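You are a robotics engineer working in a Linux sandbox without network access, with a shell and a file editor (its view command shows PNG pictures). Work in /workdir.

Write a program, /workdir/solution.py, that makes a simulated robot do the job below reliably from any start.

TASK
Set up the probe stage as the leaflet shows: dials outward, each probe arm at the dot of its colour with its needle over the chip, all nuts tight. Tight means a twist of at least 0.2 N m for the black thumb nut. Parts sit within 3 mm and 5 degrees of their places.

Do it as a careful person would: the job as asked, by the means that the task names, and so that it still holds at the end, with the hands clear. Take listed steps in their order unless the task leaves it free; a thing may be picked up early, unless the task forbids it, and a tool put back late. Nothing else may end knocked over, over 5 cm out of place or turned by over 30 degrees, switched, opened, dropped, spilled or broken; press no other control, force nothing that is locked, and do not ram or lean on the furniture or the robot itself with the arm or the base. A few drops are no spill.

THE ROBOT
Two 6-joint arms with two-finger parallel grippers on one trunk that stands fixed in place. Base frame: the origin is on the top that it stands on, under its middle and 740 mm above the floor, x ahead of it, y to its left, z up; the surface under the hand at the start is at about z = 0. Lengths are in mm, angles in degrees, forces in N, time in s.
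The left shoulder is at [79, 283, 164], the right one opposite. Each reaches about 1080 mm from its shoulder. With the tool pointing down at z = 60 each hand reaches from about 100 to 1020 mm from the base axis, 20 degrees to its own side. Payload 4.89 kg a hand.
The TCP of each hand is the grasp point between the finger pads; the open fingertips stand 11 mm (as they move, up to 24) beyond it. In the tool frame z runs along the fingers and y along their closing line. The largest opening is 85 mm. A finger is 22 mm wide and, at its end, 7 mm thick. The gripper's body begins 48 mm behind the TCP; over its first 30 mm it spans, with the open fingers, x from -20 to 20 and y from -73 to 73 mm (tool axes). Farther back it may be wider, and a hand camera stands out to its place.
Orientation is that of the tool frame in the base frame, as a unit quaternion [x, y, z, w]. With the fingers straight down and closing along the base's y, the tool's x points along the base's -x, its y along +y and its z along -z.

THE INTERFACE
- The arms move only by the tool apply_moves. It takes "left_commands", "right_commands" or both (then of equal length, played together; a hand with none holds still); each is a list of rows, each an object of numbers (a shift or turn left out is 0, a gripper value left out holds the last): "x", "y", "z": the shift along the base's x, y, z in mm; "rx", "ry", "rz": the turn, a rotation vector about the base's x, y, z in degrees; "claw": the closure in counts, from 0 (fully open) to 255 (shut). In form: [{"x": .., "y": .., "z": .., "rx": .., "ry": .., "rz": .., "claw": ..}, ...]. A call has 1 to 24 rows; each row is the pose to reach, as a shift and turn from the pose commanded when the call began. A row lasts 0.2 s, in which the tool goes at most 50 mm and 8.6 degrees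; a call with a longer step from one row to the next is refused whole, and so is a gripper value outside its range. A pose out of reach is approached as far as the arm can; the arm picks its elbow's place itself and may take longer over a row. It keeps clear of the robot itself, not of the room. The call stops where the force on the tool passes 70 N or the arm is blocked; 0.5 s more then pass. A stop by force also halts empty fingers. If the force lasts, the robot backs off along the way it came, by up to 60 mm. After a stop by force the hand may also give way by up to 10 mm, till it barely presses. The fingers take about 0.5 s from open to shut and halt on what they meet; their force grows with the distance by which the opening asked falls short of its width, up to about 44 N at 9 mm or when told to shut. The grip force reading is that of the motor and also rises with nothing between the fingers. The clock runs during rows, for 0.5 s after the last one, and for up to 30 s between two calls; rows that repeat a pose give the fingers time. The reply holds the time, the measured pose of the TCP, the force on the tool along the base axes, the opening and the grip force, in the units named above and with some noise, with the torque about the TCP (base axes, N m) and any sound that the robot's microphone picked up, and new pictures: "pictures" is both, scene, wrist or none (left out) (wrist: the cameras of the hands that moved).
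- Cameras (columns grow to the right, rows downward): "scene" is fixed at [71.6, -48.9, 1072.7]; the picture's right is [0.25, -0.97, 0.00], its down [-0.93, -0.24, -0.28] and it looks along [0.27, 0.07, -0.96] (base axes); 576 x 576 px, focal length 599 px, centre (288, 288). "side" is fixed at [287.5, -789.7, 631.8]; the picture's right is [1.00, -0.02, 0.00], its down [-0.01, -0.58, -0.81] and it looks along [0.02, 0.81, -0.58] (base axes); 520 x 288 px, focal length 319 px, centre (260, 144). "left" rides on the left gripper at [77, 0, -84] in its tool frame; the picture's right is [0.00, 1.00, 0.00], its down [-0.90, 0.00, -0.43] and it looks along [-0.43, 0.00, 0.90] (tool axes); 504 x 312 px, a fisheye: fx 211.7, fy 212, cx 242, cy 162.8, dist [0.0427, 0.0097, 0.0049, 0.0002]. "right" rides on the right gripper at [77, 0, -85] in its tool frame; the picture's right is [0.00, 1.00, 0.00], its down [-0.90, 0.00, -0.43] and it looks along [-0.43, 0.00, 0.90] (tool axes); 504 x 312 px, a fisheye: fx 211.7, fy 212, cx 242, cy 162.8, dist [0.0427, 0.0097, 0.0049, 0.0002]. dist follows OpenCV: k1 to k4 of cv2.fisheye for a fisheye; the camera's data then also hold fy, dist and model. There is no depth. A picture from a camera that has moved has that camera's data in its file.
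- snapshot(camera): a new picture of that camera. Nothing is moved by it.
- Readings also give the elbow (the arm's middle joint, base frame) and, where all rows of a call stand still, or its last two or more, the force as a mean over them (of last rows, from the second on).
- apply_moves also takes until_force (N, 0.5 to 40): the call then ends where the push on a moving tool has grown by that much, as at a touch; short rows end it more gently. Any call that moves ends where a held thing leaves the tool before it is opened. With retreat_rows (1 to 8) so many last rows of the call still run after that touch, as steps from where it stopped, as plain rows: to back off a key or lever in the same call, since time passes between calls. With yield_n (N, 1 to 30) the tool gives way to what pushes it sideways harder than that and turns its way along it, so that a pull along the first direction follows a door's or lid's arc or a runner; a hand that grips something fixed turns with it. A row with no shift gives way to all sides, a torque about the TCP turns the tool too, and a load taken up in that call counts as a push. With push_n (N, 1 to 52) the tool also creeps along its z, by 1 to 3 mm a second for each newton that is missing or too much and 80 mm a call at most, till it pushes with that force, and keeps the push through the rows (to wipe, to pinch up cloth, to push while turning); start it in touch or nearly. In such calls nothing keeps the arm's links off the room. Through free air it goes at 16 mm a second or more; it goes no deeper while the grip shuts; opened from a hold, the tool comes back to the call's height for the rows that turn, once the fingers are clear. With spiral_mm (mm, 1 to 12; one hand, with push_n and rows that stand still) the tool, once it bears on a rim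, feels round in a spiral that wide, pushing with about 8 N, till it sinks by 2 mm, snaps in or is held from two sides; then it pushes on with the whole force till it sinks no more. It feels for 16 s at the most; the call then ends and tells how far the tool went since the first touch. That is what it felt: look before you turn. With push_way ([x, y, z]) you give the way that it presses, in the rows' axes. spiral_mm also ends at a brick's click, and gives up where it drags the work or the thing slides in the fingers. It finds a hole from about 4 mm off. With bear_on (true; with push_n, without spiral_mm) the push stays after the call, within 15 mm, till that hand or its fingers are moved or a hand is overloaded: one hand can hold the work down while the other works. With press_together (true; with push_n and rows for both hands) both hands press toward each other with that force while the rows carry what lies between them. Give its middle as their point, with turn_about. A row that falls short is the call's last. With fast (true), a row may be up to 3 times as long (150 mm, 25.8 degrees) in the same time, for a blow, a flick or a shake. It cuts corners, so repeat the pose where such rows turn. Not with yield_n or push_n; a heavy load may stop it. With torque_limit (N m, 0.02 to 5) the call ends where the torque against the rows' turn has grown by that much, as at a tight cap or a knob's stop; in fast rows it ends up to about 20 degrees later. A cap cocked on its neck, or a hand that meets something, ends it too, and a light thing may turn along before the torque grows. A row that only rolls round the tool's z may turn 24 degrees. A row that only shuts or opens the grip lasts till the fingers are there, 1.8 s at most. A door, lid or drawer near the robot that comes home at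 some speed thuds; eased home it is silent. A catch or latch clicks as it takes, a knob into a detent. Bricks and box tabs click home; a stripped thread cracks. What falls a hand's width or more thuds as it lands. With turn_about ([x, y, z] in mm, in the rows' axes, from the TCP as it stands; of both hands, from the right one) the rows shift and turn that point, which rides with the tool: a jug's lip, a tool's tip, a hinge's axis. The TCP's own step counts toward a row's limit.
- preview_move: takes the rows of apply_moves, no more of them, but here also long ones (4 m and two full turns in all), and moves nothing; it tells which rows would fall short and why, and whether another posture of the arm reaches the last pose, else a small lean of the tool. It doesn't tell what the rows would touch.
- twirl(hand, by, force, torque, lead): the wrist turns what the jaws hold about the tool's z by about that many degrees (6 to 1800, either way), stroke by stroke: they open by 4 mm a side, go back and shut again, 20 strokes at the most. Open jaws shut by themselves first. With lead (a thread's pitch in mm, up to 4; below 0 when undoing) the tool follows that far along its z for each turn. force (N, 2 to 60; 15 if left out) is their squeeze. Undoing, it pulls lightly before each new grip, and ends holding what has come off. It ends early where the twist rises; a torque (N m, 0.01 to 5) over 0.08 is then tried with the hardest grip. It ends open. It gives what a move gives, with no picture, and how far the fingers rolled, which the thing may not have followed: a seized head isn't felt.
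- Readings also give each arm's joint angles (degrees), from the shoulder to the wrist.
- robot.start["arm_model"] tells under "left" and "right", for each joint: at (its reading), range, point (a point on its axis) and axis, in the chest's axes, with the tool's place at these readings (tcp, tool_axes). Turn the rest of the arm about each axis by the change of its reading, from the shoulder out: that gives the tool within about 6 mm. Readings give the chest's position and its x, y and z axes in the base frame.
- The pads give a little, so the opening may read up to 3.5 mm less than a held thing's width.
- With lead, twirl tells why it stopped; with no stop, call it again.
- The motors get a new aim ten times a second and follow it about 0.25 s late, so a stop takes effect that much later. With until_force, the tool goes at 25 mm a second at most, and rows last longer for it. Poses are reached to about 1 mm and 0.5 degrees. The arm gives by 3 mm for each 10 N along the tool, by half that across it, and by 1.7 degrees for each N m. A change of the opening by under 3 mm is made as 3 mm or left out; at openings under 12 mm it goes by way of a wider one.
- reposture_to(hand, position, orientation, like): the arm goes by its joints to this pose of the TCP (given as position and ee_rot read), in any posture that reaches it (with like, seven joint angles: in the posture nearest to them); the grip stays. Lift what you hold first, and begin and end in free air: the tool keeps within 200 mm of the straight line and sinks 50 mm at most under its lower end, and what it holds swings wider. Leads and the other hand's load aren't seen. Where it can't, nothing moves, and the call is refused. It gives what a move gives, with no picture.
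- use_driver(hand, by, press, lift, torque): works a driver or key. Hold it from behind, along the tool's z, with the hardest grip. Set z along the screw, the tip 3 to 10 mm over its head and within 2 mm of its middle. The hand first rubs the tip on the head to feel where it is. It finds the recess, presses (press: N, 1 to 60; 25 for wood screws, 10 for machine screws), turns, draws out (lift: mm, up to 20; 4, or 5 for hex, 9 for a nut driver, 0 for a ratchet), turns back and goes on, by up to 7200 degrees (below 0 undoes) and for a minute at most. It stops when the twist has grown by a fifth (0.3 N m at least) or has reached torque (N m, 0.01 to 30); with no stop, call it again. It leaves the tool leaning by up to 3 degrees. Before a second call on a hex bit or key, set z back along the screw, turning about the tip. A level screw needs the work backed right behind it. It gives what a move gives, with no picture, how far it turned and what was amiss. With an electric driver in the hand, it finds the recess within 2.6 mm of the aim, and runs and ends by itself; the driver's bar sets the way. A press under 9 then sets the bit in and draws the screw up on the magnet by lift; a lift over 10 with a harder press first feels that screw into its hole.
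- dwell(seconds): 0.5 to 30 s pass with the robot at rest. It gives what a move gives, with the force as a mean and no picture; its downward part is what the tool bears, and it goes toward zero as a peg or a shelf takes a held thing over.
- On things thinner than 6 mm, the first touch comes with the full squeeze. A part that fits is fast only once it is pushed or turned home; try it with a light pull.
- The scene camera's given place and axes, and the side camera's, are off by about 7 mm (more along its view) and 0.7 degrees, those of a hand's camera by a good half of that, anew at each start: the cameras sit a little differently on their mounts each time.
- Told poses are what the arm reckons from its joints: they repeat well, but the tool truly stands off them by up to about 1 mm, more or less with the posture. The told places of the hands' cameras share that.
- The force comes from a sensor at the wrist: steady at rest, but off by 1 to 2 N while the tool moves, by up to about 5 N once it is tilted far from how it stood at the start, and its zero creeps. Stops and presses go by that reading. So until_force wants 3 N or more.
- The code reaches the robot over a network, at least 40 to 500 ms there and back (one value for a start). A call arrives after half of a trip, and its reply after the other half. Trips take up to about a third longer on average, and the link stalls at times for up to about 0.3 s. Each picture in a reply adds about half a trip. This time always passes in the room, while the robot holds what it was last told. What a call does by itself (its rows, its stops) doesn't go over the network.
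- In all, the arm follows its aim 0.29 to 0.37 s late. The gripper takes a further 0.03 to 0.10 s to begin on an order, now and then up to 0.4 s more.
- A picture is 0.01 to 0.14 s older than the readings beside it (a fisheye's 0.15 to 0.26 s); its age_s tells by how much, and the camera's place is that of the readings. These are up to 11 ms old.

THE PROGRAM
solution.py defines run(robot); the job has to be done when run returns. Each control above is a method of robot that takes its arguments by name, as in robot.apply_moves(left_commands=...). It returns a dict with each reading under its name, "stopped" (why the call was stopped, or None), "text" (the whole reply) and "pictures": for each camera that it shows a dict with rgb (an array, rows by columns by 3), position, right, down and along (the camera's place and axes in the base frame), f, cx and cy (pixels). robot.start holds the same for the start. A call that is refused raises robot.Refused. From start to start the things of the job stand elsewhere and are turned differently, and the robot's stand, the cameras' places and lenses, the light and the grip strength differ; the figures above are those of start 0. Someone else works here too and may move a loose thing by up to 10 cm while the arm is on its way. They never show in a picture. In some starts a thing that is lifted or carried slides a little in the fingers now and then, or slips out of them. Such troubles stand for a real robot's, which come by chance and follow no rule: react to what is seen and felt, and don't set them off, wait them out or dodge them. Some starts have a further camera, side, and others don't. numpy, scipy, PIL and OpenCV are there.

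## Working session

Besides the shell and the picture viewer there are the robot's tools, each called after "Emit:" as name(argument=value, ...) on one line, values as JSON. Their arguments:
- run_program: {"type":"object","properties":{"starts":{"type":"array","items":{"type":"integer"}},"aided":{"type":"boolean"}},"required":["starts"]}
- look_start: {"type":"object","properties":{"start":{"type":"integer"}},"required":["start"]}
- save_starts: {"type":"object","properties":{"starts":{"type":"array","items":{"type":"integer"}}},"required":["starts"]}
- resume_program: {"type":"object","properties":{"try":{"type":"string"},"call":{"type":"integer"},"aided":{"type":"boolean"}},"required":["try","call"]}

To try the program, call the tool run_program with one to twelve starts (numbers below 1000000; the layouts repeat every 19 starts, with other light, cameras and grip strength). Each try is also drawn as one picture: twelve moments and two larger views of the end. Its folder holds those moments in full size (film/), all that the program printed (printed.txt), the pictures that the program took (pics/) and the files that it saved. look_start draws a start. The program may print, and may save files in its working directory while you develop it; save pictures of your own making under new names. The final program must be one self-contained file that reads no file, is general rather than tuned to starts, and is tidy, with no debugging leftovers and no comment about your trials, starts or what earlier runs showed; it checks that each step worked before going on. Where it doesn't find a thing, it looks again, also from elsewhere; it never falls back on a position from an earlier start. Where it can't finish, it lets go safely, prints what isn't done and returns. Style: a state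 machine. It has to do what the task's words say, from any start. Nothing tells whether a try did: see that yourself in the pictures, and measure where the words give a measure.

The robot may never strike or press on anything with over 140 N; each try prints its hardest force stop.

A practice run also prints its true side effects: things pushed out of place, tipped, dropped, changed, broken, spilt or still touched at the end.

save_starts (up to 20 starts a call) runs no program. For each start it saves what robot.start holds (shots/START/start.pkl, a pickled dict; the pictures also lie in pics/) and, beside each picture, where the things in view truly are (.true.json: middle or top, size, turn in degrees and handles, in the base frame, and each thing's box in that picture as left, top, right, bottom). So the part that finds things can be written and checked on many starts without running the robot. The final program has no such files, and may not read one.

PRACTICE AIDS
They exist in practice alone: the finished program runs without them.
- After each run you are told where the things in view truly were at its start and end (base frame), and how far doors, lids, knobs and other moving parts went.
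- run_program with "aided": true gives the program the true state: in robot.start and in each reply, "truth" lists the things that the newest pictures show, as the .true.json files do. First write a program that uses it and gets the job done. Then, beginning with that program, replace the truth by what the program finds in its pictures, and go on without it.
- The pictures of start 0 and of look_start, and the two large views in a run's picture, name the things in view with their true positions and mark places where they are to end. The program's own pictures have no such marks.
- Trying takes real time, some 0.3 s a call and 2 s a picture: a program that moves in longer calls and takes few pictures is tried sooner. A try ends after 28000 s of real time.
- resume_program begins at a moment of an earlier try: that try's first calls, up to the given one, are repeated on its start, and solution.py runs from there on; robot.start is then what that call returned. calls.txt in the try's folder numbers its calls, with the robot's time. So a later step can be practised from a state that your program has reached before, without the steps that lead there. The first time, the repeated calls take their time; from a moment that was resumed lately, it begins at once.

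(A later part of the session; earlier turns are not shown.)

```bash
cd /workdir; cat dev/src/50_motion.py
```

```text
# --------------------------------------------------------------------------------------
# Moving the arms
# --------------------------------------------------------------------------------------

HOVER, LIFT = 45.0, 48.0


class Setback(Exception):
    """A step that did not work out and that may be tried anew."""


class NoWay(Setback):
    """A pose that the hand cannot get to."""


def claw_for(opening):
    return int(round(np.clip(255 * (1 - opening / FULL_OPENING), 0, 255)))


def steps(A, B, length=45.0, degrees=8.0):
    """Poses along the straight way from A to B, without A."""
    d = difference(A, B)
    count = max(1, math.ceil(np.linalg.norm(d[:3]) / length), math.ceil(np.linalg.norm(d[3:]) / degrees))
    return [between(A, B, (i + 1) / count) for i in range(count)]


def backed(T, distance):
    """The tool pose drawn back along the fingers."""
    return T @ pose((0, 0, -distance))


def lean_and_yaw(T):
    """Splits an orientation into a yaw with the fingers down and a lean that follows it."""
    lean = unit(np.cross(-Z, T[:3, 2])) * angle(-Z, T[:3, 2])
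    return lean, heading(turn_by(-lean) @ -T[:3, 0])


def sphere_gap(a, b):
    """The smallest gap between two sets of spheres (x, y, z, radius)."""
    distances = np.linalg.norm(a[:, None, :3] - b[None, :, :3], axis=2)
    return float((distances - a[:, 3:] - b[:, 3]).min())


class Posture:
    """An arm's joint angles at a tool pose, and spheres for the room that the robot keeps round it."""

    COUNTS = (3, 5, 5, 13, 4, 11, 4, 4, 4)
    FOOT, SHOULDER, TRUNK, FOREARM = COUNTS[0], sum(COUNTS[:3]), sum(COUNTS[:4]), sum(COUNTS[:6])
    HAND = np.array([[0, 24, 10, 34], [0, -24, 10, 34], [0, 40, -32, 39], [0, -40, -32, 39], [1, 45, -73, 47],
                     [1, -45, -73, 47], [-20, 0, -99, 61], [80, 0, -102, 39]], float)
    POST = np.linspace((14, -2, 33, 20), (-70, -5, 246, 20), 8)

    def __init__(self, T, joints, links):
        self.joints = joints
        self.links = np.vstack([np.column_stack([a + np.outer(np.arange(count) / (count - 1), b - a), [radius] * count])
                                for (a, b, radius), count in zip(links, self.COUNTS)])
        self.hand = np.column_stack([apply(T, self.HAND[:, :3]), self.HAND[:, 3]])
        self.spheres = np.vstack([self.links, self.hand])
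        self.own_gap = sphere_gap(self.spheres[self.FOREARM:], np.vstack([self.links[self.FOOT:self.TRUNK], self.POST]))

    def gap(self, other):
        """How much more room than it needs the arm has from itself and from the other arm."""
        return min(self.own_gap, sphere_gap(self.spheres[self.FOOT:], other.spheres[self.FOOT:]))


class Arm:
    """One arm with its gripper and camera."""

    LEAST_GAP, FAIR_GAP, AMPLE_GAP = -3.0, 8.0, 28.0
    MOST_BEND = 158.0
    PARK_FACINGS = (25, 55, 85, 115, 140, 165, 0)
    LEVELS = (95, 120, 150, 210, 280, 360, 440)
    HUBS = ((300, 0, 150), (290, -200, 125), (330, 200, 200), (300, -100, 280))

    def __init__(self, cell, hand):
        self.cell, self.hand = cell, hand
        start = cell.readings
        self.linkage = Linkage(hand, start["arm_model"][hand], np.array(start["chest position"], float))
        self.mount = np.zeros(6)
        parks = [self.park_pose(SIDE[hand] * facing) for facing in self.PARK_FACINGS]
        self.parks = [(T, self.posture(T)) for T in parks]

    @property
    def other(self):
        return self.cell.arms[OTHER[self.hand]]

    @property
    def pose(self):
        return pose(self.reading("position"), Rotation.from_quat(self.reading("ee_rot")).as_matrix())

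    @property
    def opening(self):
        return float(self.reading("opening"))

    def reading(self, name):
        return self.cell.readings[f"{self.hand}_{name}"]

    def park_pose(self, facing):
        place = self.linkage.base * [1, 1, 0] + turn(Z, facing) @ [370, self.linkage.offsets[2], 370]
        return tool_pose(place, facing)

    def posture(self, T):
        solved = self.linkage.solve(T)
        return solved and Posture(T, *solved)

    def fits(self, T, margin=3.0, leeway=0.0):
        """The posture at a tool pose if that is in reach, and the arm clear of itself and the room."""
        posture = self.posture(T)
        if (not posture or not self.linkage.within_range(posture.joints, margin - leeway)
                or posture.joints[2] > self.MOST_BEND + leeway or abs(posture.joints[4] - 90) > 65 + leeway
                or posture.own_gap < self.LEAST_GAP - 3 + min(margin, 3) - leeway
                or sphere_gap(posture.hand, posture.links[Posture.TRUNK:Posture.FOREARM - 3]) < -leeway):
            return None
        moving = posture.links[Posture.SHOULDER:]
        return posture if (self.cell.room.distance(moving[:, :3]) - moving[:, 3]).min() > 10 - leeway else None

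    def cramp(self, poses, margin=3.0):
        """A cost for the arm's lack of room at these poses; infinite where it cannot take them."""
        postures = [self.fits(T, margin) for T in poses]
        if not all(postures):
            return np.inf
        gap = max(min(p.gap(parked) for p in postures) for _, parked in self.other.parks)
        return np.inf if gap < self.LEAST_GAP else max(self.AMPLE_GAP - gap, 0) / 2 + 4 * max(self.FAIR_GAP - gap, 0)

    def sweeps(self, A, B):
        """Ways from A to B: straight, with the wrist going round the arm's base, and wide round it."""
        base, wrist = self.linkage.base * [1, 1, 0], self.linkage.hand
        (lean_a, yaw_a), (lean_b, yaw_b) = lean_and_yaw(A), lean_and_yaw(B)
        joints_a, joints_b = self.posture(A).joints, self.posture(B).joints
        swing = -SIDE[self.hand] * (joints_b[0] - joints_a[0])
        spin = wrap(yaw_b - yaw_a)
        spin += 360 * round((swing + SIDE[self.hand] * (joints_b[5] - joints_a[5]) - spin) / 360)
        for back, arc, bulge in ((0, 0, 0), (wrist, swing, 0), (wrist, swing, 70), (wrist, swing, 160)):
            a, b = (backed(T, back)[:3, 3] - base for T in (A, B))
            length = np.linalg.norm(B[:3, 3] - A[:3, 3]) * (1 + 0.6 * abs(arc) / 180) + 3 * bulge
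            count = max(1, math.ceil(length / 42), math.ceil(math.hypot(spin, *(lean_b - lean_a)) / 7.8))
            way = []
            for share in np.arange(1, count + 1) / count:
                place, lean = (turn(Z, share * arc) @ (p + share * (turn(Z, -arc) @ q - p))
                               for p, q in ((a, b), (lean_a, lean_b)))
                place += bulge * math.sin(np.pi * share) * unit(place * [1, 1, 0])
                R = turn_by(lean) @ turn(Z, yaw_a + share * spin) @ FINGERS_DOWN
                way.append(backed(pose(base + place, R), -back))
            yield way

    def is_free(self, way, start, other, gap, points, solids, clearance):
        """Tells whether the arm can follow these poses with this gap, and the hand's points clear of the solids.

        An arm that starts past its own margins has some leeway until it is back within them.
        """
        last, leeway = self.posture(start), 0.0 if self.fits(start, 0.5) else 7.0
        for T in way:
            posture = self.fits(T, 0.5, leeway)
            if (not posture or np.abs(posture.joints - last.joints).max() > 45
                    or posture.gap(other) < gap or not solids.clears(apply(T, points), clearance)):
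                return False
            last, leeway = posture, 0.0 if not leeway or self.fits(T, 0.5) else leeway
        return True

    def direct_routes(self, start, goal, other, load):
        """Ways up, across and down to the goal, the roomy and low ones first."""
        ends = self.posture(start), self.posture(goal)
        points = TRAVEL_POINTS if load is None else np.vstack([TRAVEL_POINTS, load])
        lowest = max(start[2, 3], goal[2, 3])
        levels = [None, lowest] + [level for level in self.LEVELS if level > lowest + 10]
        tightest = min(end.gap(other) for end in ends) - 2
        gaps = sorted({min(self.AMPLE_GAP, tightest), min(self.FAIR_GAP, tightest), self.LEAST_GAP - 2}, reverse=True)
        for gap, level in itertools.product(gaps, levels):
            A, B = (T if level is None else shifted(T, (level - T[2, 3]) * Z) for T in (start, goal))
            rise = steps(start, A, 35) if A[2, 3] > start[2, 3] + 0.5 else []
            sink = steps(B, goal, 35) if B[2, 3] > goal[2, 3] + 0.5 else []
            if self.posture(A) and self.posture(B) and all(
                    self.is_free(way, T, other, gap, BODY_POINTS, self.cell.furniture, 2)
                    for way, T in ((rise, start), (sink, B))):
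                for way in self.sweeps(A, B):
                    if self.is_free(way, A, other, gap, points, self.cell.skyline, 6):
                        yield rise + way + sink
                        break

    def routes(self, goal, other, load=None):
        """The direct ways to the goal, and then those by way of a place in front of the robot."""
        start = self.pose
        yield from self.direct_routes(start, goal, other, load)
        roll = np.clip((self.posture(start).joints[5] + self.posture(goal).joints[5]) / 2, -120, 120)
        for x, y, z in self.HUBS:
            place = np.array([x, SIDE[self.hand] * y, z], float)
            facing = -SIDE[self.hand] * self.posture(tool_pose(place)).joints[0]
            hub = tool_pose(place, facing + SIDE[self.hand] * roll)
            if self.fits(hub) and self.posture(hub).gap(other) > self.AMPLE_GAP:
                first = next(self.direct_routes(start, hub, other, load), None)
                second = first and next(self.direct_routes(hub, goal, other, load), None)
                if second:
                    yield first + second

    def rows(self, way, opening=None):
        start, rows, last = self.pose, [], np.zeros(3)
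        for T in way:
            vector = turn_vector(T[:3, :3] @ start[:3, :3].T)
            last = min(vector, vector - 360 * unit(vector), key=lambda v: np.linalg.norm(v - last))
            rows.append(dict(zip(("x", "y", "z", "rx", "ry", "rz"), np.r_[T[:3, 3] - start[:3, 3], last].tolist())))
            if opening is not None:
                rows[-1]["claw"] = claw_for(opening)
        return {f"{self.hand}_commands": rows}

    def allows(self, way, then=()):
        """Asks the robot whether it would follow a way, and reach some poses after it."""
        picked = [way[i] for i in sorted(set(np.linspace(len(way) - 1, 0, 24 - len(then)).round().astype(int)))]
        try:
            return "fall short" not in self.cell.robot.preview_move(**self.rows([*picked, *then]))["text"]
        except self.cell.robot.Refused:
            return False

    def follow(self, way, opening=None, **options):
        """Runs through the poses; returns why the arm was stopped, or None."""
        while way:
            way = [T for A, B in zip([self.pose] + way, way) for T in steps(A, B, 48.0, 8.3)]
            count = 24 if len(way) > 48 or len(way) <= 24 else (len(way) + 1) // 2
            stopped = self.cell.call("apply_moves", **self.rows(way[:count], opening), **options)
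            if stopped:
                return stopped
            if np.linalg.norm(self.pose[:3, 3] - way[:count][-1][:3, 3]) > 12:
                return "the hand fell short of its aim"
            way = way[count:]
        return None

    def move(self, way, opening=None, **options):
        """Like follow, for moves that nothing should stop."""
        stopped = self.follow(way, opening, **options)
        if stopped:
            raise Setback(stopped)

    def set_opening(self, *openings):
        """Takes the fingers to these openings, one after the other."""
        self.cell.call("apply_moves", **{f"{self.hand}_commands": [{"claw": claw_for(width)} for width in openings]})

    def travel(self, goal, load=None, opening=None, then=(), beside=()):
        """Goes to a pose through free air; the other arm makes room for it and for the poses to come."""
        ask = functools.partial(self.clear_way, goal, load, then, beside)
        way = ask() or (self.withdraw(load) and ask())
        if not way:
            raise NoWay(f"no free way for the {self.hand} hand")
        self.move(way + way[-1:], opening)

    def clear_way(self, goal, load, then, beside):
        other, postures = self.other, [self.posture(T) for T in (goal, *then, *beside)]
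        if not all(postures):
            return None
        here = other.pose
        places = [(min(p.gap(there) for p in postures), np.linalg.norm(T - here), T, there)
                  for T, there in [(here, other.posture(here))] + other.parks]
        places.sort(key=lambda place: (-min(place[0], self.AMPLE_GAP), place[1]))
        for gap, _, place, there in places[:4]:
            routes = self.routes(goal, there, load)
            first = next(routes, None) if gap > self.LEAST_GAP - 2 else None
            if first is None or (np.linalg.norm(place - other.pose) > 5 and not other.go_aside(place)):
                continue
            return next((way for way in itertools.islice(itertools.chain([first], routes), 4)
                         if self.allows(way, then)), None)
        return None

    def go_aside(self, place, load=None):
        routes = self.routes(place, self.other.posture(self.other.pose), load)
        way = next((way for way in itertools.islice(routes, 4) if self.allows(way)), None)
        if way:
            self.move(way)
        return bool(way)

    def withdraw(self, load=None):
        """Goes to the nearest parking place that it can get to."""
        places = sorted((T for T, _ in self.parks), key=lambda T: np.linalg.norm(T - self.pose))
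        return any(self.go_aside(place, load) for place in places[:3])

    def blinds(self, posture):
        """The spheres of both arms that may stand before this arm's camera."""
        return np.vstack([posture.links[:Posture.FOREARM], self.other.posture(self.other.pose).spheres])

    def picture(self):
        data = self.cell.robot.snapshot(camera=self.hand)["pictures"][self.hand]
        return Picture(data, self.pose, self.opening, self.mount, self.blinds(self.posture(self.pose)))

    def viewpoints(self, target, distance, tilts, glances):
        """Tool poses from which the camera sees the target, so far to the side of its axis, with what each costs."""
        here = self.pose
        joints = self.posture(here).joints
        patch = target + np.vstack([circle(np.zeros(3), 20, 4), np.zeros(3)])
        for tilt, yaw, glance in itertools.product(tilts, range(0, 360, 30), glances):
            sight = turn(Z, yaw) @ turn(Y, -tilt) @ turn(X, glance) @ -Z
            T = tool_pose((0, 0, 0), yaw, tilt - 20)
            T = shifted(T, target - distance * sight - apply(T, LENS))
            cramp = self.cramp([T], margin=10.0)
            if cramp > 6 or not self.cell.skyline.clears(apply(T, TRAVEL_POINTS), 8):
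                continue
            posture, eye = self.posture(T), apply(T, LENS)
            rays, reach = unit(patch - eye), np.linalg.norm(patch - eye, axis=1) - 12
            own = np.minimum(sphere_depths(posture.links[:Posture.FOREARM], eye, rays), MAST.depths(eye, rays))
            if own[-1] < reach[-1]:
                continue
            blocked = np.mean(sphere_depths(self.blinds(posture), eye, rays) < reach) + 3 * np.mean(own < reach)
            yield (np.linalg.norm(T[:3, 3] - here[:3, 3]) + 3 * np.abs(posture.joints - joints).max()
                   + 8 * abs(tilt - tilts[0]) + 400 * blocked + 40 * cramp), T


BODY_POINTS = (linkage(50.0) + CAMERA_CASE).surface(25.0)
TRAVEL_POINTS = (pads(FULL_OPENING) + pads(0.0) + linkage(FULL_OPENING) + CAMERA_CASE).surface(25.0)


class Cell:
    """The robot with its two arms, at the bench."""

    def __init__(self, robot):
        self.robot, self.readings, self.bench = robot, robot.start, Bench()
        self.arms = {hand: Arm(self, hand) for hand in HANDS}
        self.active = self.arms["left"]
        self.collars = sum((arm.linkage.collar for arm in self.arms.values()), Solids())
        self.update_room()

    def update_room(self):
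        self.furniture, self.room, self.skyline = (
            solids + self.collars for solids in (self.bench.furniture, self.bench.blanket(38), self.bench.blanket(47)))

    def lifted(self, tool, opening, height=LIFT):
        """Where a hand goes with a part: straight up, or back along the fingers from under an arm's collar."""
        above, points = shifted(tool, height * Z), np.vstack(hand_points(opening))
        is_free = all(self.collars.clears(apply(T, points), 1.2) for T in steps(tool, above, 12))
        return above if is_free else backed(tool, HOVER)

    def elbow_room(self, point):
        """How far a place is from the feet of the mast and the arms, and from the edges of the free table."""
        feet = [np.linalg.norm((point - arm.linkage.base)[:2]) - 75 for arm in self.arms.values()]
        return min(math.hypot(*point[:2]) - 50, *feet, point[0] + 60, 500 - point[0], 595 - abs(point[1]))

    def call(self, name, **arguments):
        reply = getattr(self.robot, name)(**arguments)
        self.readings = {**self.readings, **reply}
        return reply["stopped"]

    def view(self, arm):
        self.active = arm
        return View(arm.picture(), self.bench)

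    def look_at(self, target, distance, tilts, earlier=(), across=None):
        """A new view of a place, from another side than the earlier ones and at best across an axis; or None.

        Where no camera can face the place, one glances at it from a little farther off.
        """
        for stance in ((distance, tilts, (0,)), (distance + 30, (20, 0, 40), (25, -25)),
                       (distance + 75, (20, 5, 35), (0, 30, -30))):
            options = []
            for arm in self.arms.values():
                for cost, T in arm.viewpoints(target, *stance):
                    sight = unit(apply(T, LENS) - target)
                    apart = min((angle(sight, view.eye - target) for view in earlier), default=90)
                    cost += 450 * (arm is not self.active) + 3 * max(-SIDE[arm.hand] * T[1, 3] - 40, 0)
                    cost += 25 * max(45 - apart, 0) + (0 if across is None else 1200 * abs(sight @ across))
                    if apart > 14:
                        options.append((cost, arm, T))
            for _, arm, T in sorted(options, key=lambda option: option[0])[:4]:
                try:
                    arm.travel(T, opening=FULL_OPENING)
                except NoWay:
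                    continue
                return self.view(arm)
        return None
```

```bash
cd /workdir; for r in 022_start3811 022_start3812 019_start1911; do echo == $r; grep -n -B9 -A14 "fell short" runs/$r/log.txt | cut -c1-330 | head -34; done
```

```text
== 022_start3811
403-1024.2 APPROACH thumb nut #161
404-1024.2    plan 1 right lean 14/15 yaw 128 tip [0.9 3.3 5.9] cost 11 slack 14
405-1027.2      apply r 1 {} [135.2 238.6  93.8] F [ 1.4 -1.  -0.9] o 40.4  
406-1033.8 GRASP thumb nut #161
407-1033.8    hover #161 shift [-0.2  0.5  0. ] yaw 0.0 sup 0.73 share 0.97 | err [-0.9  0.5 -0.3] yaw -127/-5 tilt 4/0
408-1035.2      apply r 2 {} [130.3 314.7  52.8] F [ 1.8 -0.4  0.2] o 40.0  
409-1038.0      apply r 10 {'until_force': 6} [125.6 318.3  28.9] F [ 1.8 -1.  -0.3] o 40.0  
410-1039.5      apply r 2 {} [125.6 318.3  29. ] F [ 2.  -0.8  0.1] o 25.9  
411-1040.8      apply r 5 {} [125.4 318.5  53.1] F [ 1.3 -0.5 -0.9] o 25.9  ["right hand out of reach, approached as far as the arm can: row 3 (row 3: the arm would meet the robot's body; short by 5.0 mm and 0.0 degrees)"]
412:1040.8 !! grasp: the hand fell short of its aim
413-1040.8 RECOVER thumb nut #162
414-1040.8    preview refused right [125.4 318.5  53.1] [349.5 313.   61.8] other [-137.4  760.3  370.3] right hand would fall short: row 1, 2 (row 1: the arm would meet the robot's body; short by 21.0 mm and 0.0 degrees; another posture of the arm reaches the last pose)
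415-1040.8    preview refused right [125.4 318.5  53.1] [349.5 313.   61.8] other [-137.4  760.3  370.3] right hand would fall short: row 1, 2 (row 1: the arm would meet the robot's body; short by 33.0 mm and 0.0 degrees; another posture of the arm reaches the last pose)
416-1040.8    preview refused right [125.4 318.5  53.1] [349.5 313.   61.8] other [-137.4  760.3  370.3] right hand would fall short: row 1, 2, 3 (row 1: the arm would meet the robot's body; short by 32.0 mm and 0.0 degrees; another posture of the arm reaches the last pose)
417-1040.8    preview refused right [125.4 318.5  53.1] [349.5 313.   61.8] other [-137.4  760.3  370.3] right hand would fall short: row 1, 2, 3, 4, 5 (row 1: the arm would meet the robot's body; short by 31.0 mm and 0.0 degrees; another posture of the arm reaches the last pose)
418-1040.8    preview refused right [125.4 318.5  53.1] [ 430.  -285.9  370. ] other [-137.4  760.3  370.3] right hand would fall short: row 1, 2, 3 (row 1: the arm would meet the robot's body; short by 32.0 mm and 0.0 degrees; another posture of the arm reaches the last pose)
419-1040.8    preview refused right [125.4 318.5  53.1] [ 430.  -285.9  370. ] other [-137.4  760.3  370.3] right hand would fall short: row 1, 2, 3 (row 1: the arm would meet the robot's body; short by 24.0 mm and 0.0 degrees; another posture of the arm reaches the last pose)
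420-1040.8    preview refused right [125.4 318.5  53.1] [ 430.  -285.9  370. ] other [-137.4  760.3  370.3] right hand would fall short: row 1, 2, 3, 4, 5 (row 1: the arm would meet the robot's body; short by 29.0 mm and 0.0 degrees; another posture of the arm reaches the last pose)
421-1040.8    preview refused right [125.4 318.5  53.1] [ 452.  -454.8  370. ] other [-137.4  760.3  370.3] right hand would fall short: row 1, 2, 3 (row 1: the arm would meet the robot's body; short by 32.0 mm and 0.0 degrees; another posture of the arm reaches the last pose)
422-1040.8    preview refused right [125.4 318.5  53.1] [ 452.  -454.8  370. ] other [-137.4  760.3  370.3] right hand would fall short: row 1, 2, 3 (row 1: the arm would meet the robot's body; short by 24.0 mm and 0.0 degrees; another posture of the arm reaches the last pose)
423-1040.8    preview refused right [125.4 318.5  53.1] [ 452.  -454.8  370. ] other [-137.4  760.3  370.3] right hand would fall short: row 1, 2, 3, 4 (row 1: the arm would meet the robot's body; short by 29.0 mm and 0.0 degrees; another posture of the arm reaches the last pose)
424-1040.8    preview refused right [125.4 318.5  53.1] [ 382.  -646.1  370. ] other [-137.4  760.3  370.3] right hand would fall short: row 1, 2, 3 (row 1: the arm would meet the robot's body; short by 32.0 mm and 0.0 degrees; another posture of the arm reaches the last pose)
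425-1040.8    preview refused right [125.4 318.5  53.1] [ 382.  -646.1  370. ] other [-137.4  760.3  370.3] right hand would fall short: row 1, 2 (row 1: the arm would meet the robot's body; short by 24.0 mm and 0.0 degrees; another posture of the arm reaches the last pose)
426-1040.8    preview refused right [125.4 318.5  53.1] [ 382.  -646.1  370. ] other [-137.4  760.3  370.3] right hand would fall short: row 1, 2, 3, 4 (row 1: the arm would meet the robot's body; short by 29.0 mm and 0.0 degrees; another posture of the arm reaches the last pose)
== 022_start3812
440-1339.7 APPROACH thumb nut #148
441-1339.7    plan 1 right lean 10/15 yaw 142 tip [-0.5  0.   6.9] cost 7 slack 14
442-1342.0      apply r 1 {} [ 430.2 -286.5  369.5] F [-0.6 -1.1 -1.2] o 40.1  
443-1354.0 GRASP thumb nut #148
444-1354.0    hover #148 shift [ 1.9  1.  -0. ] yaw -0.0 sup 0.73 share 0.91 | err [ 1.  -0.1 -0.1] yaw -40/4 tilt 12/14
445-1355.3      apply r 2 {} [156.2 332.1  56.5] F [ 0.4 -1.8 -0.6] o 40.1  
446-1357.9      apply r 10 {'until_force': 6} [154.9 337.7  31.9] F [-0.2 -1.8 -1. ] o 40.1  
447-1359.9      apply r 2 {} [154.9 337.7  32. ] F [ 0.  -1.7 -0.8] o 25.6  
448-1361.4      apply r 5 {} [154.7 337.5  65. ] F [ 0.2 -1.5 -1.2] o 25.6  ['right hand out of reach, approached as far as the arm can: row 4 (row 4: the arm would meet the other arm; short by 6.0 mm and 0.0 degrees)']
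449:1361.4 !! grasp: the hand fell short of its aim
450-1361.4 RECOVER thumb nut #149
451-1361.4    preview refused right [154.7 337.5  65. ] [347.4 217.4  62.8] other [-136.3  760.7  370.1] right hand would fall short: row 1 (row 1: the arm would meet the other arm; short by 30.0 mm and 0.0 degrees; another posture of the arm reaches the last pose)
452-1361.4    preview refused right [154.7 337.5  65. ] [347.4 217.4  62.8] other [-136.3  760.7  370.1] right hand would fall short: row 1, 2 (row 1: the arm would meet the other arm; short by 27.0 mm and 0.0 degrees; another posture of the arm reaches the last pose)
453-1361.4    preview refused right [154.7 337.5  65. ] [347.4 217.4  62.8] other [-136.3  760.7  370.1] right hand would fall short: row 1, 2, 3 (row 1: the arm would meet the other arm; short by 28.0 mm and 0.0 degrees; another posture of the arm reaches the last pose)
454-1361.4    preview refused right [154.7 337.5  65. ] [347.4 217.4  62.8] other [-136.3  760.7  370.1] right hand would fall short: row 1, 2, 3, 4, 5 (row 1: the arm would meet the other arm; short by 29.0 mm and 0.0 degrees; another posture of the arm reaches the last pose)
455-1361.4    preview refused right [154.7 337.5  65. ] [ 430.  -286.2  370. ] other [-136.3  760.7  370.1] right hand would fall short: row 1, 2, 3 (row 1: the arm would meet the other arm; short by 28.0 mm and 0.0 degrees; another posture of the arm reaches the last pose)
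456-1361.4    preview refused right [154.7 337.5  65. ] [ 430.  -286.2  370. ] other [-136.3  760.7  370.1] right hand would fall short: row 1, 2 (row 1: the arm would meet the other arm; short by 30.0 mm and 0.0 degrees; another posture of the arm reaches the last pose)
457-1361.4    preview refused right [154.7 337.5  65. ] [ 430.  -286.2  370. ] other [-136.3  760.7  370.1] right hand would fall short: row 1, 2, 3, 4 (row 1: the arm would meet the other arm; short by 34.0 mm and 0.0 degrees; another posture of the arm reaches the last pose)
458-1378.4      apply r 24 {'until_force': 4} [348.2 217.6  38.3] F [ 0.  -1.5 -0.5] o 25.3 stopped in row 16 (right hand): the force on the tool changed by as much as was asked; the commanded pose now lies on the row's line, as far along as the tool got 
459-1378.4    lowered: off [-0.   0.   8.4] yaw 0.0 target [343.5 220.4   0. ]
460-1379.4      apply r 1 {} [348.2 217.6  38.2] F [ 0.1 -1.5 -1.1] o 40.5  
461-1381.1 INSPECT thumb nut #149
462-1382.3      apply r 2 {} [344.5 219.7  95.1] F [ 0.  -1.4 -1.5] o 85.1  
463-1385.9    seen in [149, 150] [344.6 221.    8. ] yaw -31.5 tilt 0.0 sup 0.80 share 0.87 lead 184 | err [0.6 1.  0. ] yaw -31/12 tilt 0/0
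== 019_start1911
```

```bash
cd /workdir; cat dev/src/55_planning.py
```

```text
# --------------------------------------------------------------------------------------
# Planning the grips. A part that lies wrongly is tipped over about the closing line,
# set down and gripped anew, as often as it takes
# --------------------------------------------------------------------------------------

Plan = collections.namedtuple("Plan", "moves arm grip slack")


class Grip:
    """A way to hold a part: the tool's pose in the part's frame and the width between the pads."""

    def __init__(self, T, width, cost):
        self.pose, self.width, self.cost = T, width, cost


def flank_grips(half, is_round):
    """Tool poses in the frame of a gripping zone, with their costs; the pads have to cover enough of it."""
    width, least, ample = 2 * half[1], *((4.0, 8.0) if is_round else (45.0, min(21 * half[2], 280.0)))
    zone = np.insert((2 * spread(500, 2) - 1) * [half[0], half[2]], 1, 0, axis=1)
    size = 2 * half[2] * (1 if is_round else 2 * half[0])
    offsets = (0, -4, 4, -8.5, 8.5) if is_round else (0, -11, 11, -19, 19)
    for pitch, offset in itertools.product(range(0, 360, 15), offsets):
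        R = turn(Y, pitch) @ FINGERS_DOWN
        aside = offset * (R[:, 0] if is_round else X)
        local = (zone - aside) @ R
        covers = []
        for depth in np.arange(local[:, 2].min() + 3.5, local[:, 2].max() + 8, max(half[2] / 5, 1)):
            covers.append(size * np.mean((np.abs(local[:, 0]) < 9.5) & (np.abs(local[:, 2] - depth + 19) < 18)))
            if covers[-1] >= least:
                cost = 25 * max(1 - covers[-1] / ample, 0) + abs(offset)
                for flip in (np.eye(3), turn(Z, 180)):
                    yield pose(aside + (depth - fingertip(width)) * R[:, 2], R @ flip), cost
            if covers[-1] >= ample or (len(covers) > 1 and least <= covers[-1] <= covers[-2]):
                break


@functools.lru_cache(maxsize=None)
def all_grips(kind):
    """The grips for a kind of part, their poses, and the corners of their pads in the part's frame."""
    shapes = {half: list(flank_grips(half, kind.is_round)) for half in {half for _, half in kind.flanks}}
    grips = [Grip(zone @ T, 2 * half[1], cost) for zone, half in kind.flanks for T, cost in shapes[half]]
    tips = [[(x, y * (g.width / 2 + 7.5), fingertip(g.width)) for x in (-11, 11) for y in (-1, 1)] for g in grips]
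    poses = np.array([g.pose for g in grips])
    return grips, poses, np.array(tips) @ poses[:, :3, :3].transpose(0, 2, 1) + poses[:, None, :3, 3]


class Planner:
    """Plans how a part gets into one of its seats; with no seats, how it gets out of the way."""

    STEEPEST, STEEPEST_AT_SEAT, MOST_ROLL = 62.0, 17.0, 40.0
    SLACKS, CLEARANCES, PATIENCE = (14.0, 8.0, 5.0), (1.2, 0.2), 5000
    PLACES = [(150, y) for y in (0, 80, -80, 160, -160, 240, -240)] + [(70, 230), (70, -230), (130, 320), (130, -320)]

    def __init__(self, cell, part, seats, banned):
        self.cell, self.kind, self.seats, self.banned = cell, part.kind, seats, banned
        self.obstacles = cell.bench.obstacles(without=part) + cell.collars
        self.others = sum((other.solids for other in cell.bench.loose if other is not part), Solids())
        self.ground = cell.bench.ground(without=part)
        self.body = self.kind.pieces[0][0].surface(8.0)
        self.cramps, self.finishes, self.rests, self.dead_ends = {}, {}, {}, collections.Counter()
        self.clearance, self.patience = self.CLEARANCES[0], self.PATIENCE

    def slack(self, T, grip):
        """How much wider than the part the fingers can open with it at this pose; None if the hand has no room."""
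        self.patience -= 1
        tool, with_part = T @ grip.pose, self.obstacles + self.kind.solids.at(T)
        above = [shifted(at, height * Z) for at in (tool, backed(tool, HOVER)) for height in (35, 70)]
        if not (self.obstacles.clears(apply(tool, hand_points(grip.width)[0]), self.clearance)
                and all(self.cell.furniture.clears(apply(at, BODY_POINTS), 4) for at in above)):
            return None
        for slack in self.SLACKS:
            pad_points, body_points = hand_points(grip.width + slack)
            if all(self.obstacles.clears(apply(at, pad_points), self.clearance)
                   and with_part.clears(apply(at, body_points), 4)
                   for at in (backed(tool, distance) for distance in (0, 14, 30, HOVER))):
                return slack
        return None

    def cramp(self, arm, tool):
        if any(arm is who and np.linalg.norm(difference(tool, T)) < 14 for who, T in self.banned):
            return np.inf
        key = arm.hand, *np.rint(tool[:3, :3] * 30).ravel(), *np.rint(tool[:3, 3] / 12)
        if key not in self.cramps:
            self.patience -= 1
            self.cramps[key] = arm.cramp([tool, backed(tool, HOVER), shifted(tool, LIFT * Z)])
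        return self.cramps[key]

    @staticmethod
    def lean(poses, up, most_roll):
        """For tool poses in the part's frame: how far they lean when this axis is up; infinite if they roll too far."""
        lean = np.degrees(np.arccos(np.clip((-poses[..., :3, 2] * up).sum(axis=-1), -1, 1)))
        return np.where(np.abs((poses[..., :3, 1] * up).sum(axis=-1)) < math.sin(math.radians(most_roll)), lean, np.inf)

    @staticmethod
    def least_moves(up):
        """How many moves it takes at least to seat a part that rests with this axis up."""
        return 1 if up[2] > 0.5 else 2 if up[2] > -0.9 and abs(up[0]) > 0.5 else 3

    def is_last(self, moves):
        return moves == 1 and bool(self.seats)

    def next_ups(self, poses, moves):
        """The part's axes that may point up after the first of so many moves, and the steepest lean for it."""
        if self.is_last(moves):
            return [Z], self.STEEPEST_AT_SEAT
        ups = [up for up in self.kind.ups if self.least_moves(up) < moves or not self.seats]
        if self.kind.is_round:
            across = unit(np.cross(poses[..., :3, 1], Z))
            ups = [way for up in ups for way in ([up] if up[2] else [across, -across])]
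        return ups, self.STEEPEST

    def above_ground(self, T, tips):
        corners = apply(T, tips)
        return (corners[..., 2] > self.ground.under(corners) + self.clearance).all(axis=1)

    def next_leans(self, poses, tips, moves):
        """For each grip the least lean with which it can put the part down next; infinite if there is none."""
        (ups, steepest), leans = self.next_ups(poses, moves), []
        for up in ups:
            up = np.broadcast_to(up, (len(poses), 3))
            clear = (self.above_ground(self.seats[0], tips) if self.is_last(moves)
                     else np.einsum("nij,nj->ni", tips, up).min(axis=1) > (up @ self.body.T).min(axis=1) + 1.2)
            lean = self.lean(poses, up, 8)
            leans.append(np.where(clear & (lean < steepest), lean, np.inf))
        return np.min(leans, axis=0)

    def grips(self, T, moves):
        """The arms, grips and slacks that can take the part at this pose, the best first."""
        grips, poses, tips = all_grips(self.kind)
        leans = self.lean(poses, T[2, :3], self.MOST_ROLL)
        usable = np.flatnonzero(leans < self.STEEPEST)
        usable = usable[self.above_ground(T, tips[usable])]
        queue, slacks = [], {}
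        for i, next_lean in zip(usable, self.next_leans(poses[usable], tips[usable], moves)):
            cost = grips[i].cost + 0.8 * math.hypot(leans[i], next_lean) + 20 * abs(poses[i, :3, 1] @ T[2, :3])
            for arm in self.cell.arms.values() if next_lean < np.inf else ():
                way = T[:3, 3] - arm.linkage.base
                reach = 0.02 * (np.linalg.norm(way) + angle(T[:3, :3] @ -poses[i, :3, 0], way))
                queue.append((cost + reach + 2 * (arm is not self.cell.active), 0, i, arm.hand))
        heapq.heapify(queue)
        while queue and queue[0][0] < np.inf and self.patience > 0:
            cost, checks, i, hand = heapq.heappop(queue)
            arm, grip = self.cell.arms[hand], grips[i]
            if checks == 0:
                heapq.heappush(queue, (cost + self.cramp(arm, T @ grip.pose), 1, i, hand))
            elif checks == 1:
                slacks[i] = slacks[i] if i in slacks else self.slack(T, grip)
                if slacks[i] is not None:
                    heapq.heappush(queue, (cost + self.SLACKS[0] - slacks[i], 2, i, hand))
            else:
                yield arm, grip, slacks[i]

    def resting_poses(self, up):
        """Free places on the board for the part, with this axis up."""
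        key = tuple(up.round(2))
        if key not in self.rests:
            self.rests[key] = []
            for place, yaw in itertools.product(self.PLACES, range(0, 360, 30)):
                R = turn(Z, yaw) @ resting_turn(up)
                shift = np.r_[place - (R @ self.kind.centre)[:2], BOARD_TOP - (self.body @ R[2]).min()]
                T = self.cell.bench.board @ pose(shift, R)
                feet = apply(T, self.kind.feet)
                if np.all(self.ground.under(feet) == BOARD_TOP) and self.others.clears(feet, 28):
                    self.rests[key].append(T)
        return self.rests[key]

    def targets(self, arm, grip, T, moves):
        """The poses, with their slacks, where the part can go from T so that it is seated in so many moves."""
        def effort(target):
            spin = heading(target[:3, :3] @ grip.pose[:3, 1]) - heading(T[:3, :3] @ grip.pose[:3, 1])
            return np.linalg.norm(target[:3, 3] - T[:3, 3]) + 1.5 * abs(wrap(spin))

        ups, steepest = self.next_ups(grip.pose, moves)
        ups = sorted((up for up in ups if self.lean(grip.pose, up, 10) < steepest + 8), key=self.least_moves)
        for up in ups:
            side = round(abs(up[0]) + abs(up[1]) if self.kind.is_round else up[0] + 2 * up[1])
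            cramped, rest = 0, (side, up[2], moves)
            for target in sorted(self.seats if self.is_last(moves) else self.resting_poses(up), key=effort):
                key = target.round(1).tobytes(), moves
                if cramped > 12 or self.dead_ends[rest] > 8 or self.patience <= 0:
                    break
                if not self.finishes.get(key, True) or self.cramp(arm, target @ grip.pose) > (40 if moves == 1 else 6):
                    continue
                slack = self.slack(target, grip)
                cramped += slack is None
                if slack is not None and key not in self.finishes:
                    self.finishes[key] = (moves == 1 or
                                          self.plan(target, moves - 1, 80 if self.kind.is_round else 20) is not None)
                    self.dead_ends[rest] += -np.inf if self.finishes[key] else 1
                if slack is not None and self.finishes[key]:
                    yield target, slack

    def plan(self, T, moves, most_grips=None):
        """The arm, grip and slack with which the first of so many moves begins, or None."""
        for arm, grip, slack in itertools.islice(self.grips(T, moves), most_grips):
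            if next(self.targets(arm, grip, T, moves), None):
                return arm, grip, slack
        return None

    def shortest_plan(self, T):
        """The fewest moves that will do and how they begin, or None; the fingers pass close only where they must."""
        for clearance in self.CLEARANCES:
            self.clearance, self.finishes, self.dead_ends = clearance, {}, collections.Counter()
            for moves in range(1, 5 if self.seats else 2):
                self.patience = self.PATIENCE
                plan = self.plan(T, moves)
                if plan:
                    return Plan(moves, *plan)
        return None

    def destinations(self, arm, grip, T, least_moves):
        """For a part in the hand: whether a target is a seat, the target and its slack, the best first."""
        for moves in range(least_moves, 5 if self.seats else 2):
            self.patience = self.PATIENCE
            for target, slack in itertools.islice(self.targets(arm, grip, T, moves), 6):
                yield self.is_last(moves), target, slack

    def slides(self, T):
        """The shifts by which the part can slide into the open without meeting anything."""
        centre, cloud = apply(T, self.kind.centre), apply(T, self.kind.cloud)
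        cloud[:, 2] = np.maximum(cloud[:, 2], self.ground.under(cloud))
        return [shift for length in (50, 70, 90) for shift in circle(np.zeros(3), length, 24)
                if all(self.obstacles.clears(cloud + share * shift + 4 * Z, 1) for share in np.linspace(0.15, 1.1, 9))
                and self.cell.elbow_room(centre + shift) > min(self.cell.elbow_room(centre) + 15, 90)]

    def shove_way(self, T, shift, tool, aside):
        """Tool poses that take the shut fingertips along a shift from behind the part, close to the ground; or None."""
        pad_points, body_points = hand_points(0.0)
        tips, ahead, across = apply(tool, pad_points), unit(shift), np.cross(Z, unit(shift))
        tips = tips[tips[:, 2] < tips[:, 2].min() + 10]
        if abs(aside) > np.ptp(tips @ across) / 2 - 1:
            return None
        place = apply(T, self.kind.centre) + aside * across - (tips.max(axis=0) + tips.min(axis=0)) / 2
        track = [place + along * ahead for along in np.arange(-52, np.linalg.norm(shift), 4)]
        track = [at + (self.ground.under(at + tips) + 2 - (at + tips)[:, 2]).max() * Z for at in track]
        body = self.kind.pieces[0][0].at(T)
        first = next((i for i, at in enumerate(track[:14]) if not body.clears(at + tips, 3)), 0)
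        if not first or body.clears(track[first + 2] + tips, 0):
            return None
        way = [shifted(tool, at) for at in track[first - 1:first + round(np.linalg.norm(shift) / 4)]]
        entry, leave = ([backed(at, distance) for distance in (0, 14, 30, HOVER)] for at in (way[0], way[-1]))
        points, whole = np.vstack([pad_points, body_points]), self.kind.solids.at(T)
        is_free = (all(whole.clears(apply(at, points), 2) for at in entry)
                   and all(self.obstacles.clears(apply(at, points), 1.2) for at in way[::2] + entry + leave))
        return way if is_free else None

    def shoves(self, T):
        """The arms and ways that push the part into the open, the best first."""
        centre, options = apply(T, self.kind.centre), []
        for shift, yaw, pitch, spin, aside in itertools.product(self.slides(T), (0, 90, -90), (10, 35, 55),
                                                                (0, 90, 180, 270), (0, 4, -4, 8, -8)):
            tool = tool_pose((0, 0, 0), heading(shift) + yaw, pitch) @ pose(R=turn(Z, spin))
            skew = 0 if self.kind.is_round else 1 - np.abs(unit(shift) @ T[:3, :3]).max()
            cost = 0.1 * pitch + 3 * abs(aside) + 100 * skew - 0.5 * min(self.cell.elbow_room(centre + shift), 100)
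            options.append((cost, shift, tool, aside))
        for _, shift, tool, aside in sorted(options, key=lambda option: option[0]):
            way = self.shove_way(T, shift, tool, aside)
            for arm in self.cell.arms.values() if way else ():
                if arm.cramp(way[::4] + [way[-1], backed(way[0], HOVER), backed(way[-1], HOVER)]) < 60:
                    yield arm, way
```

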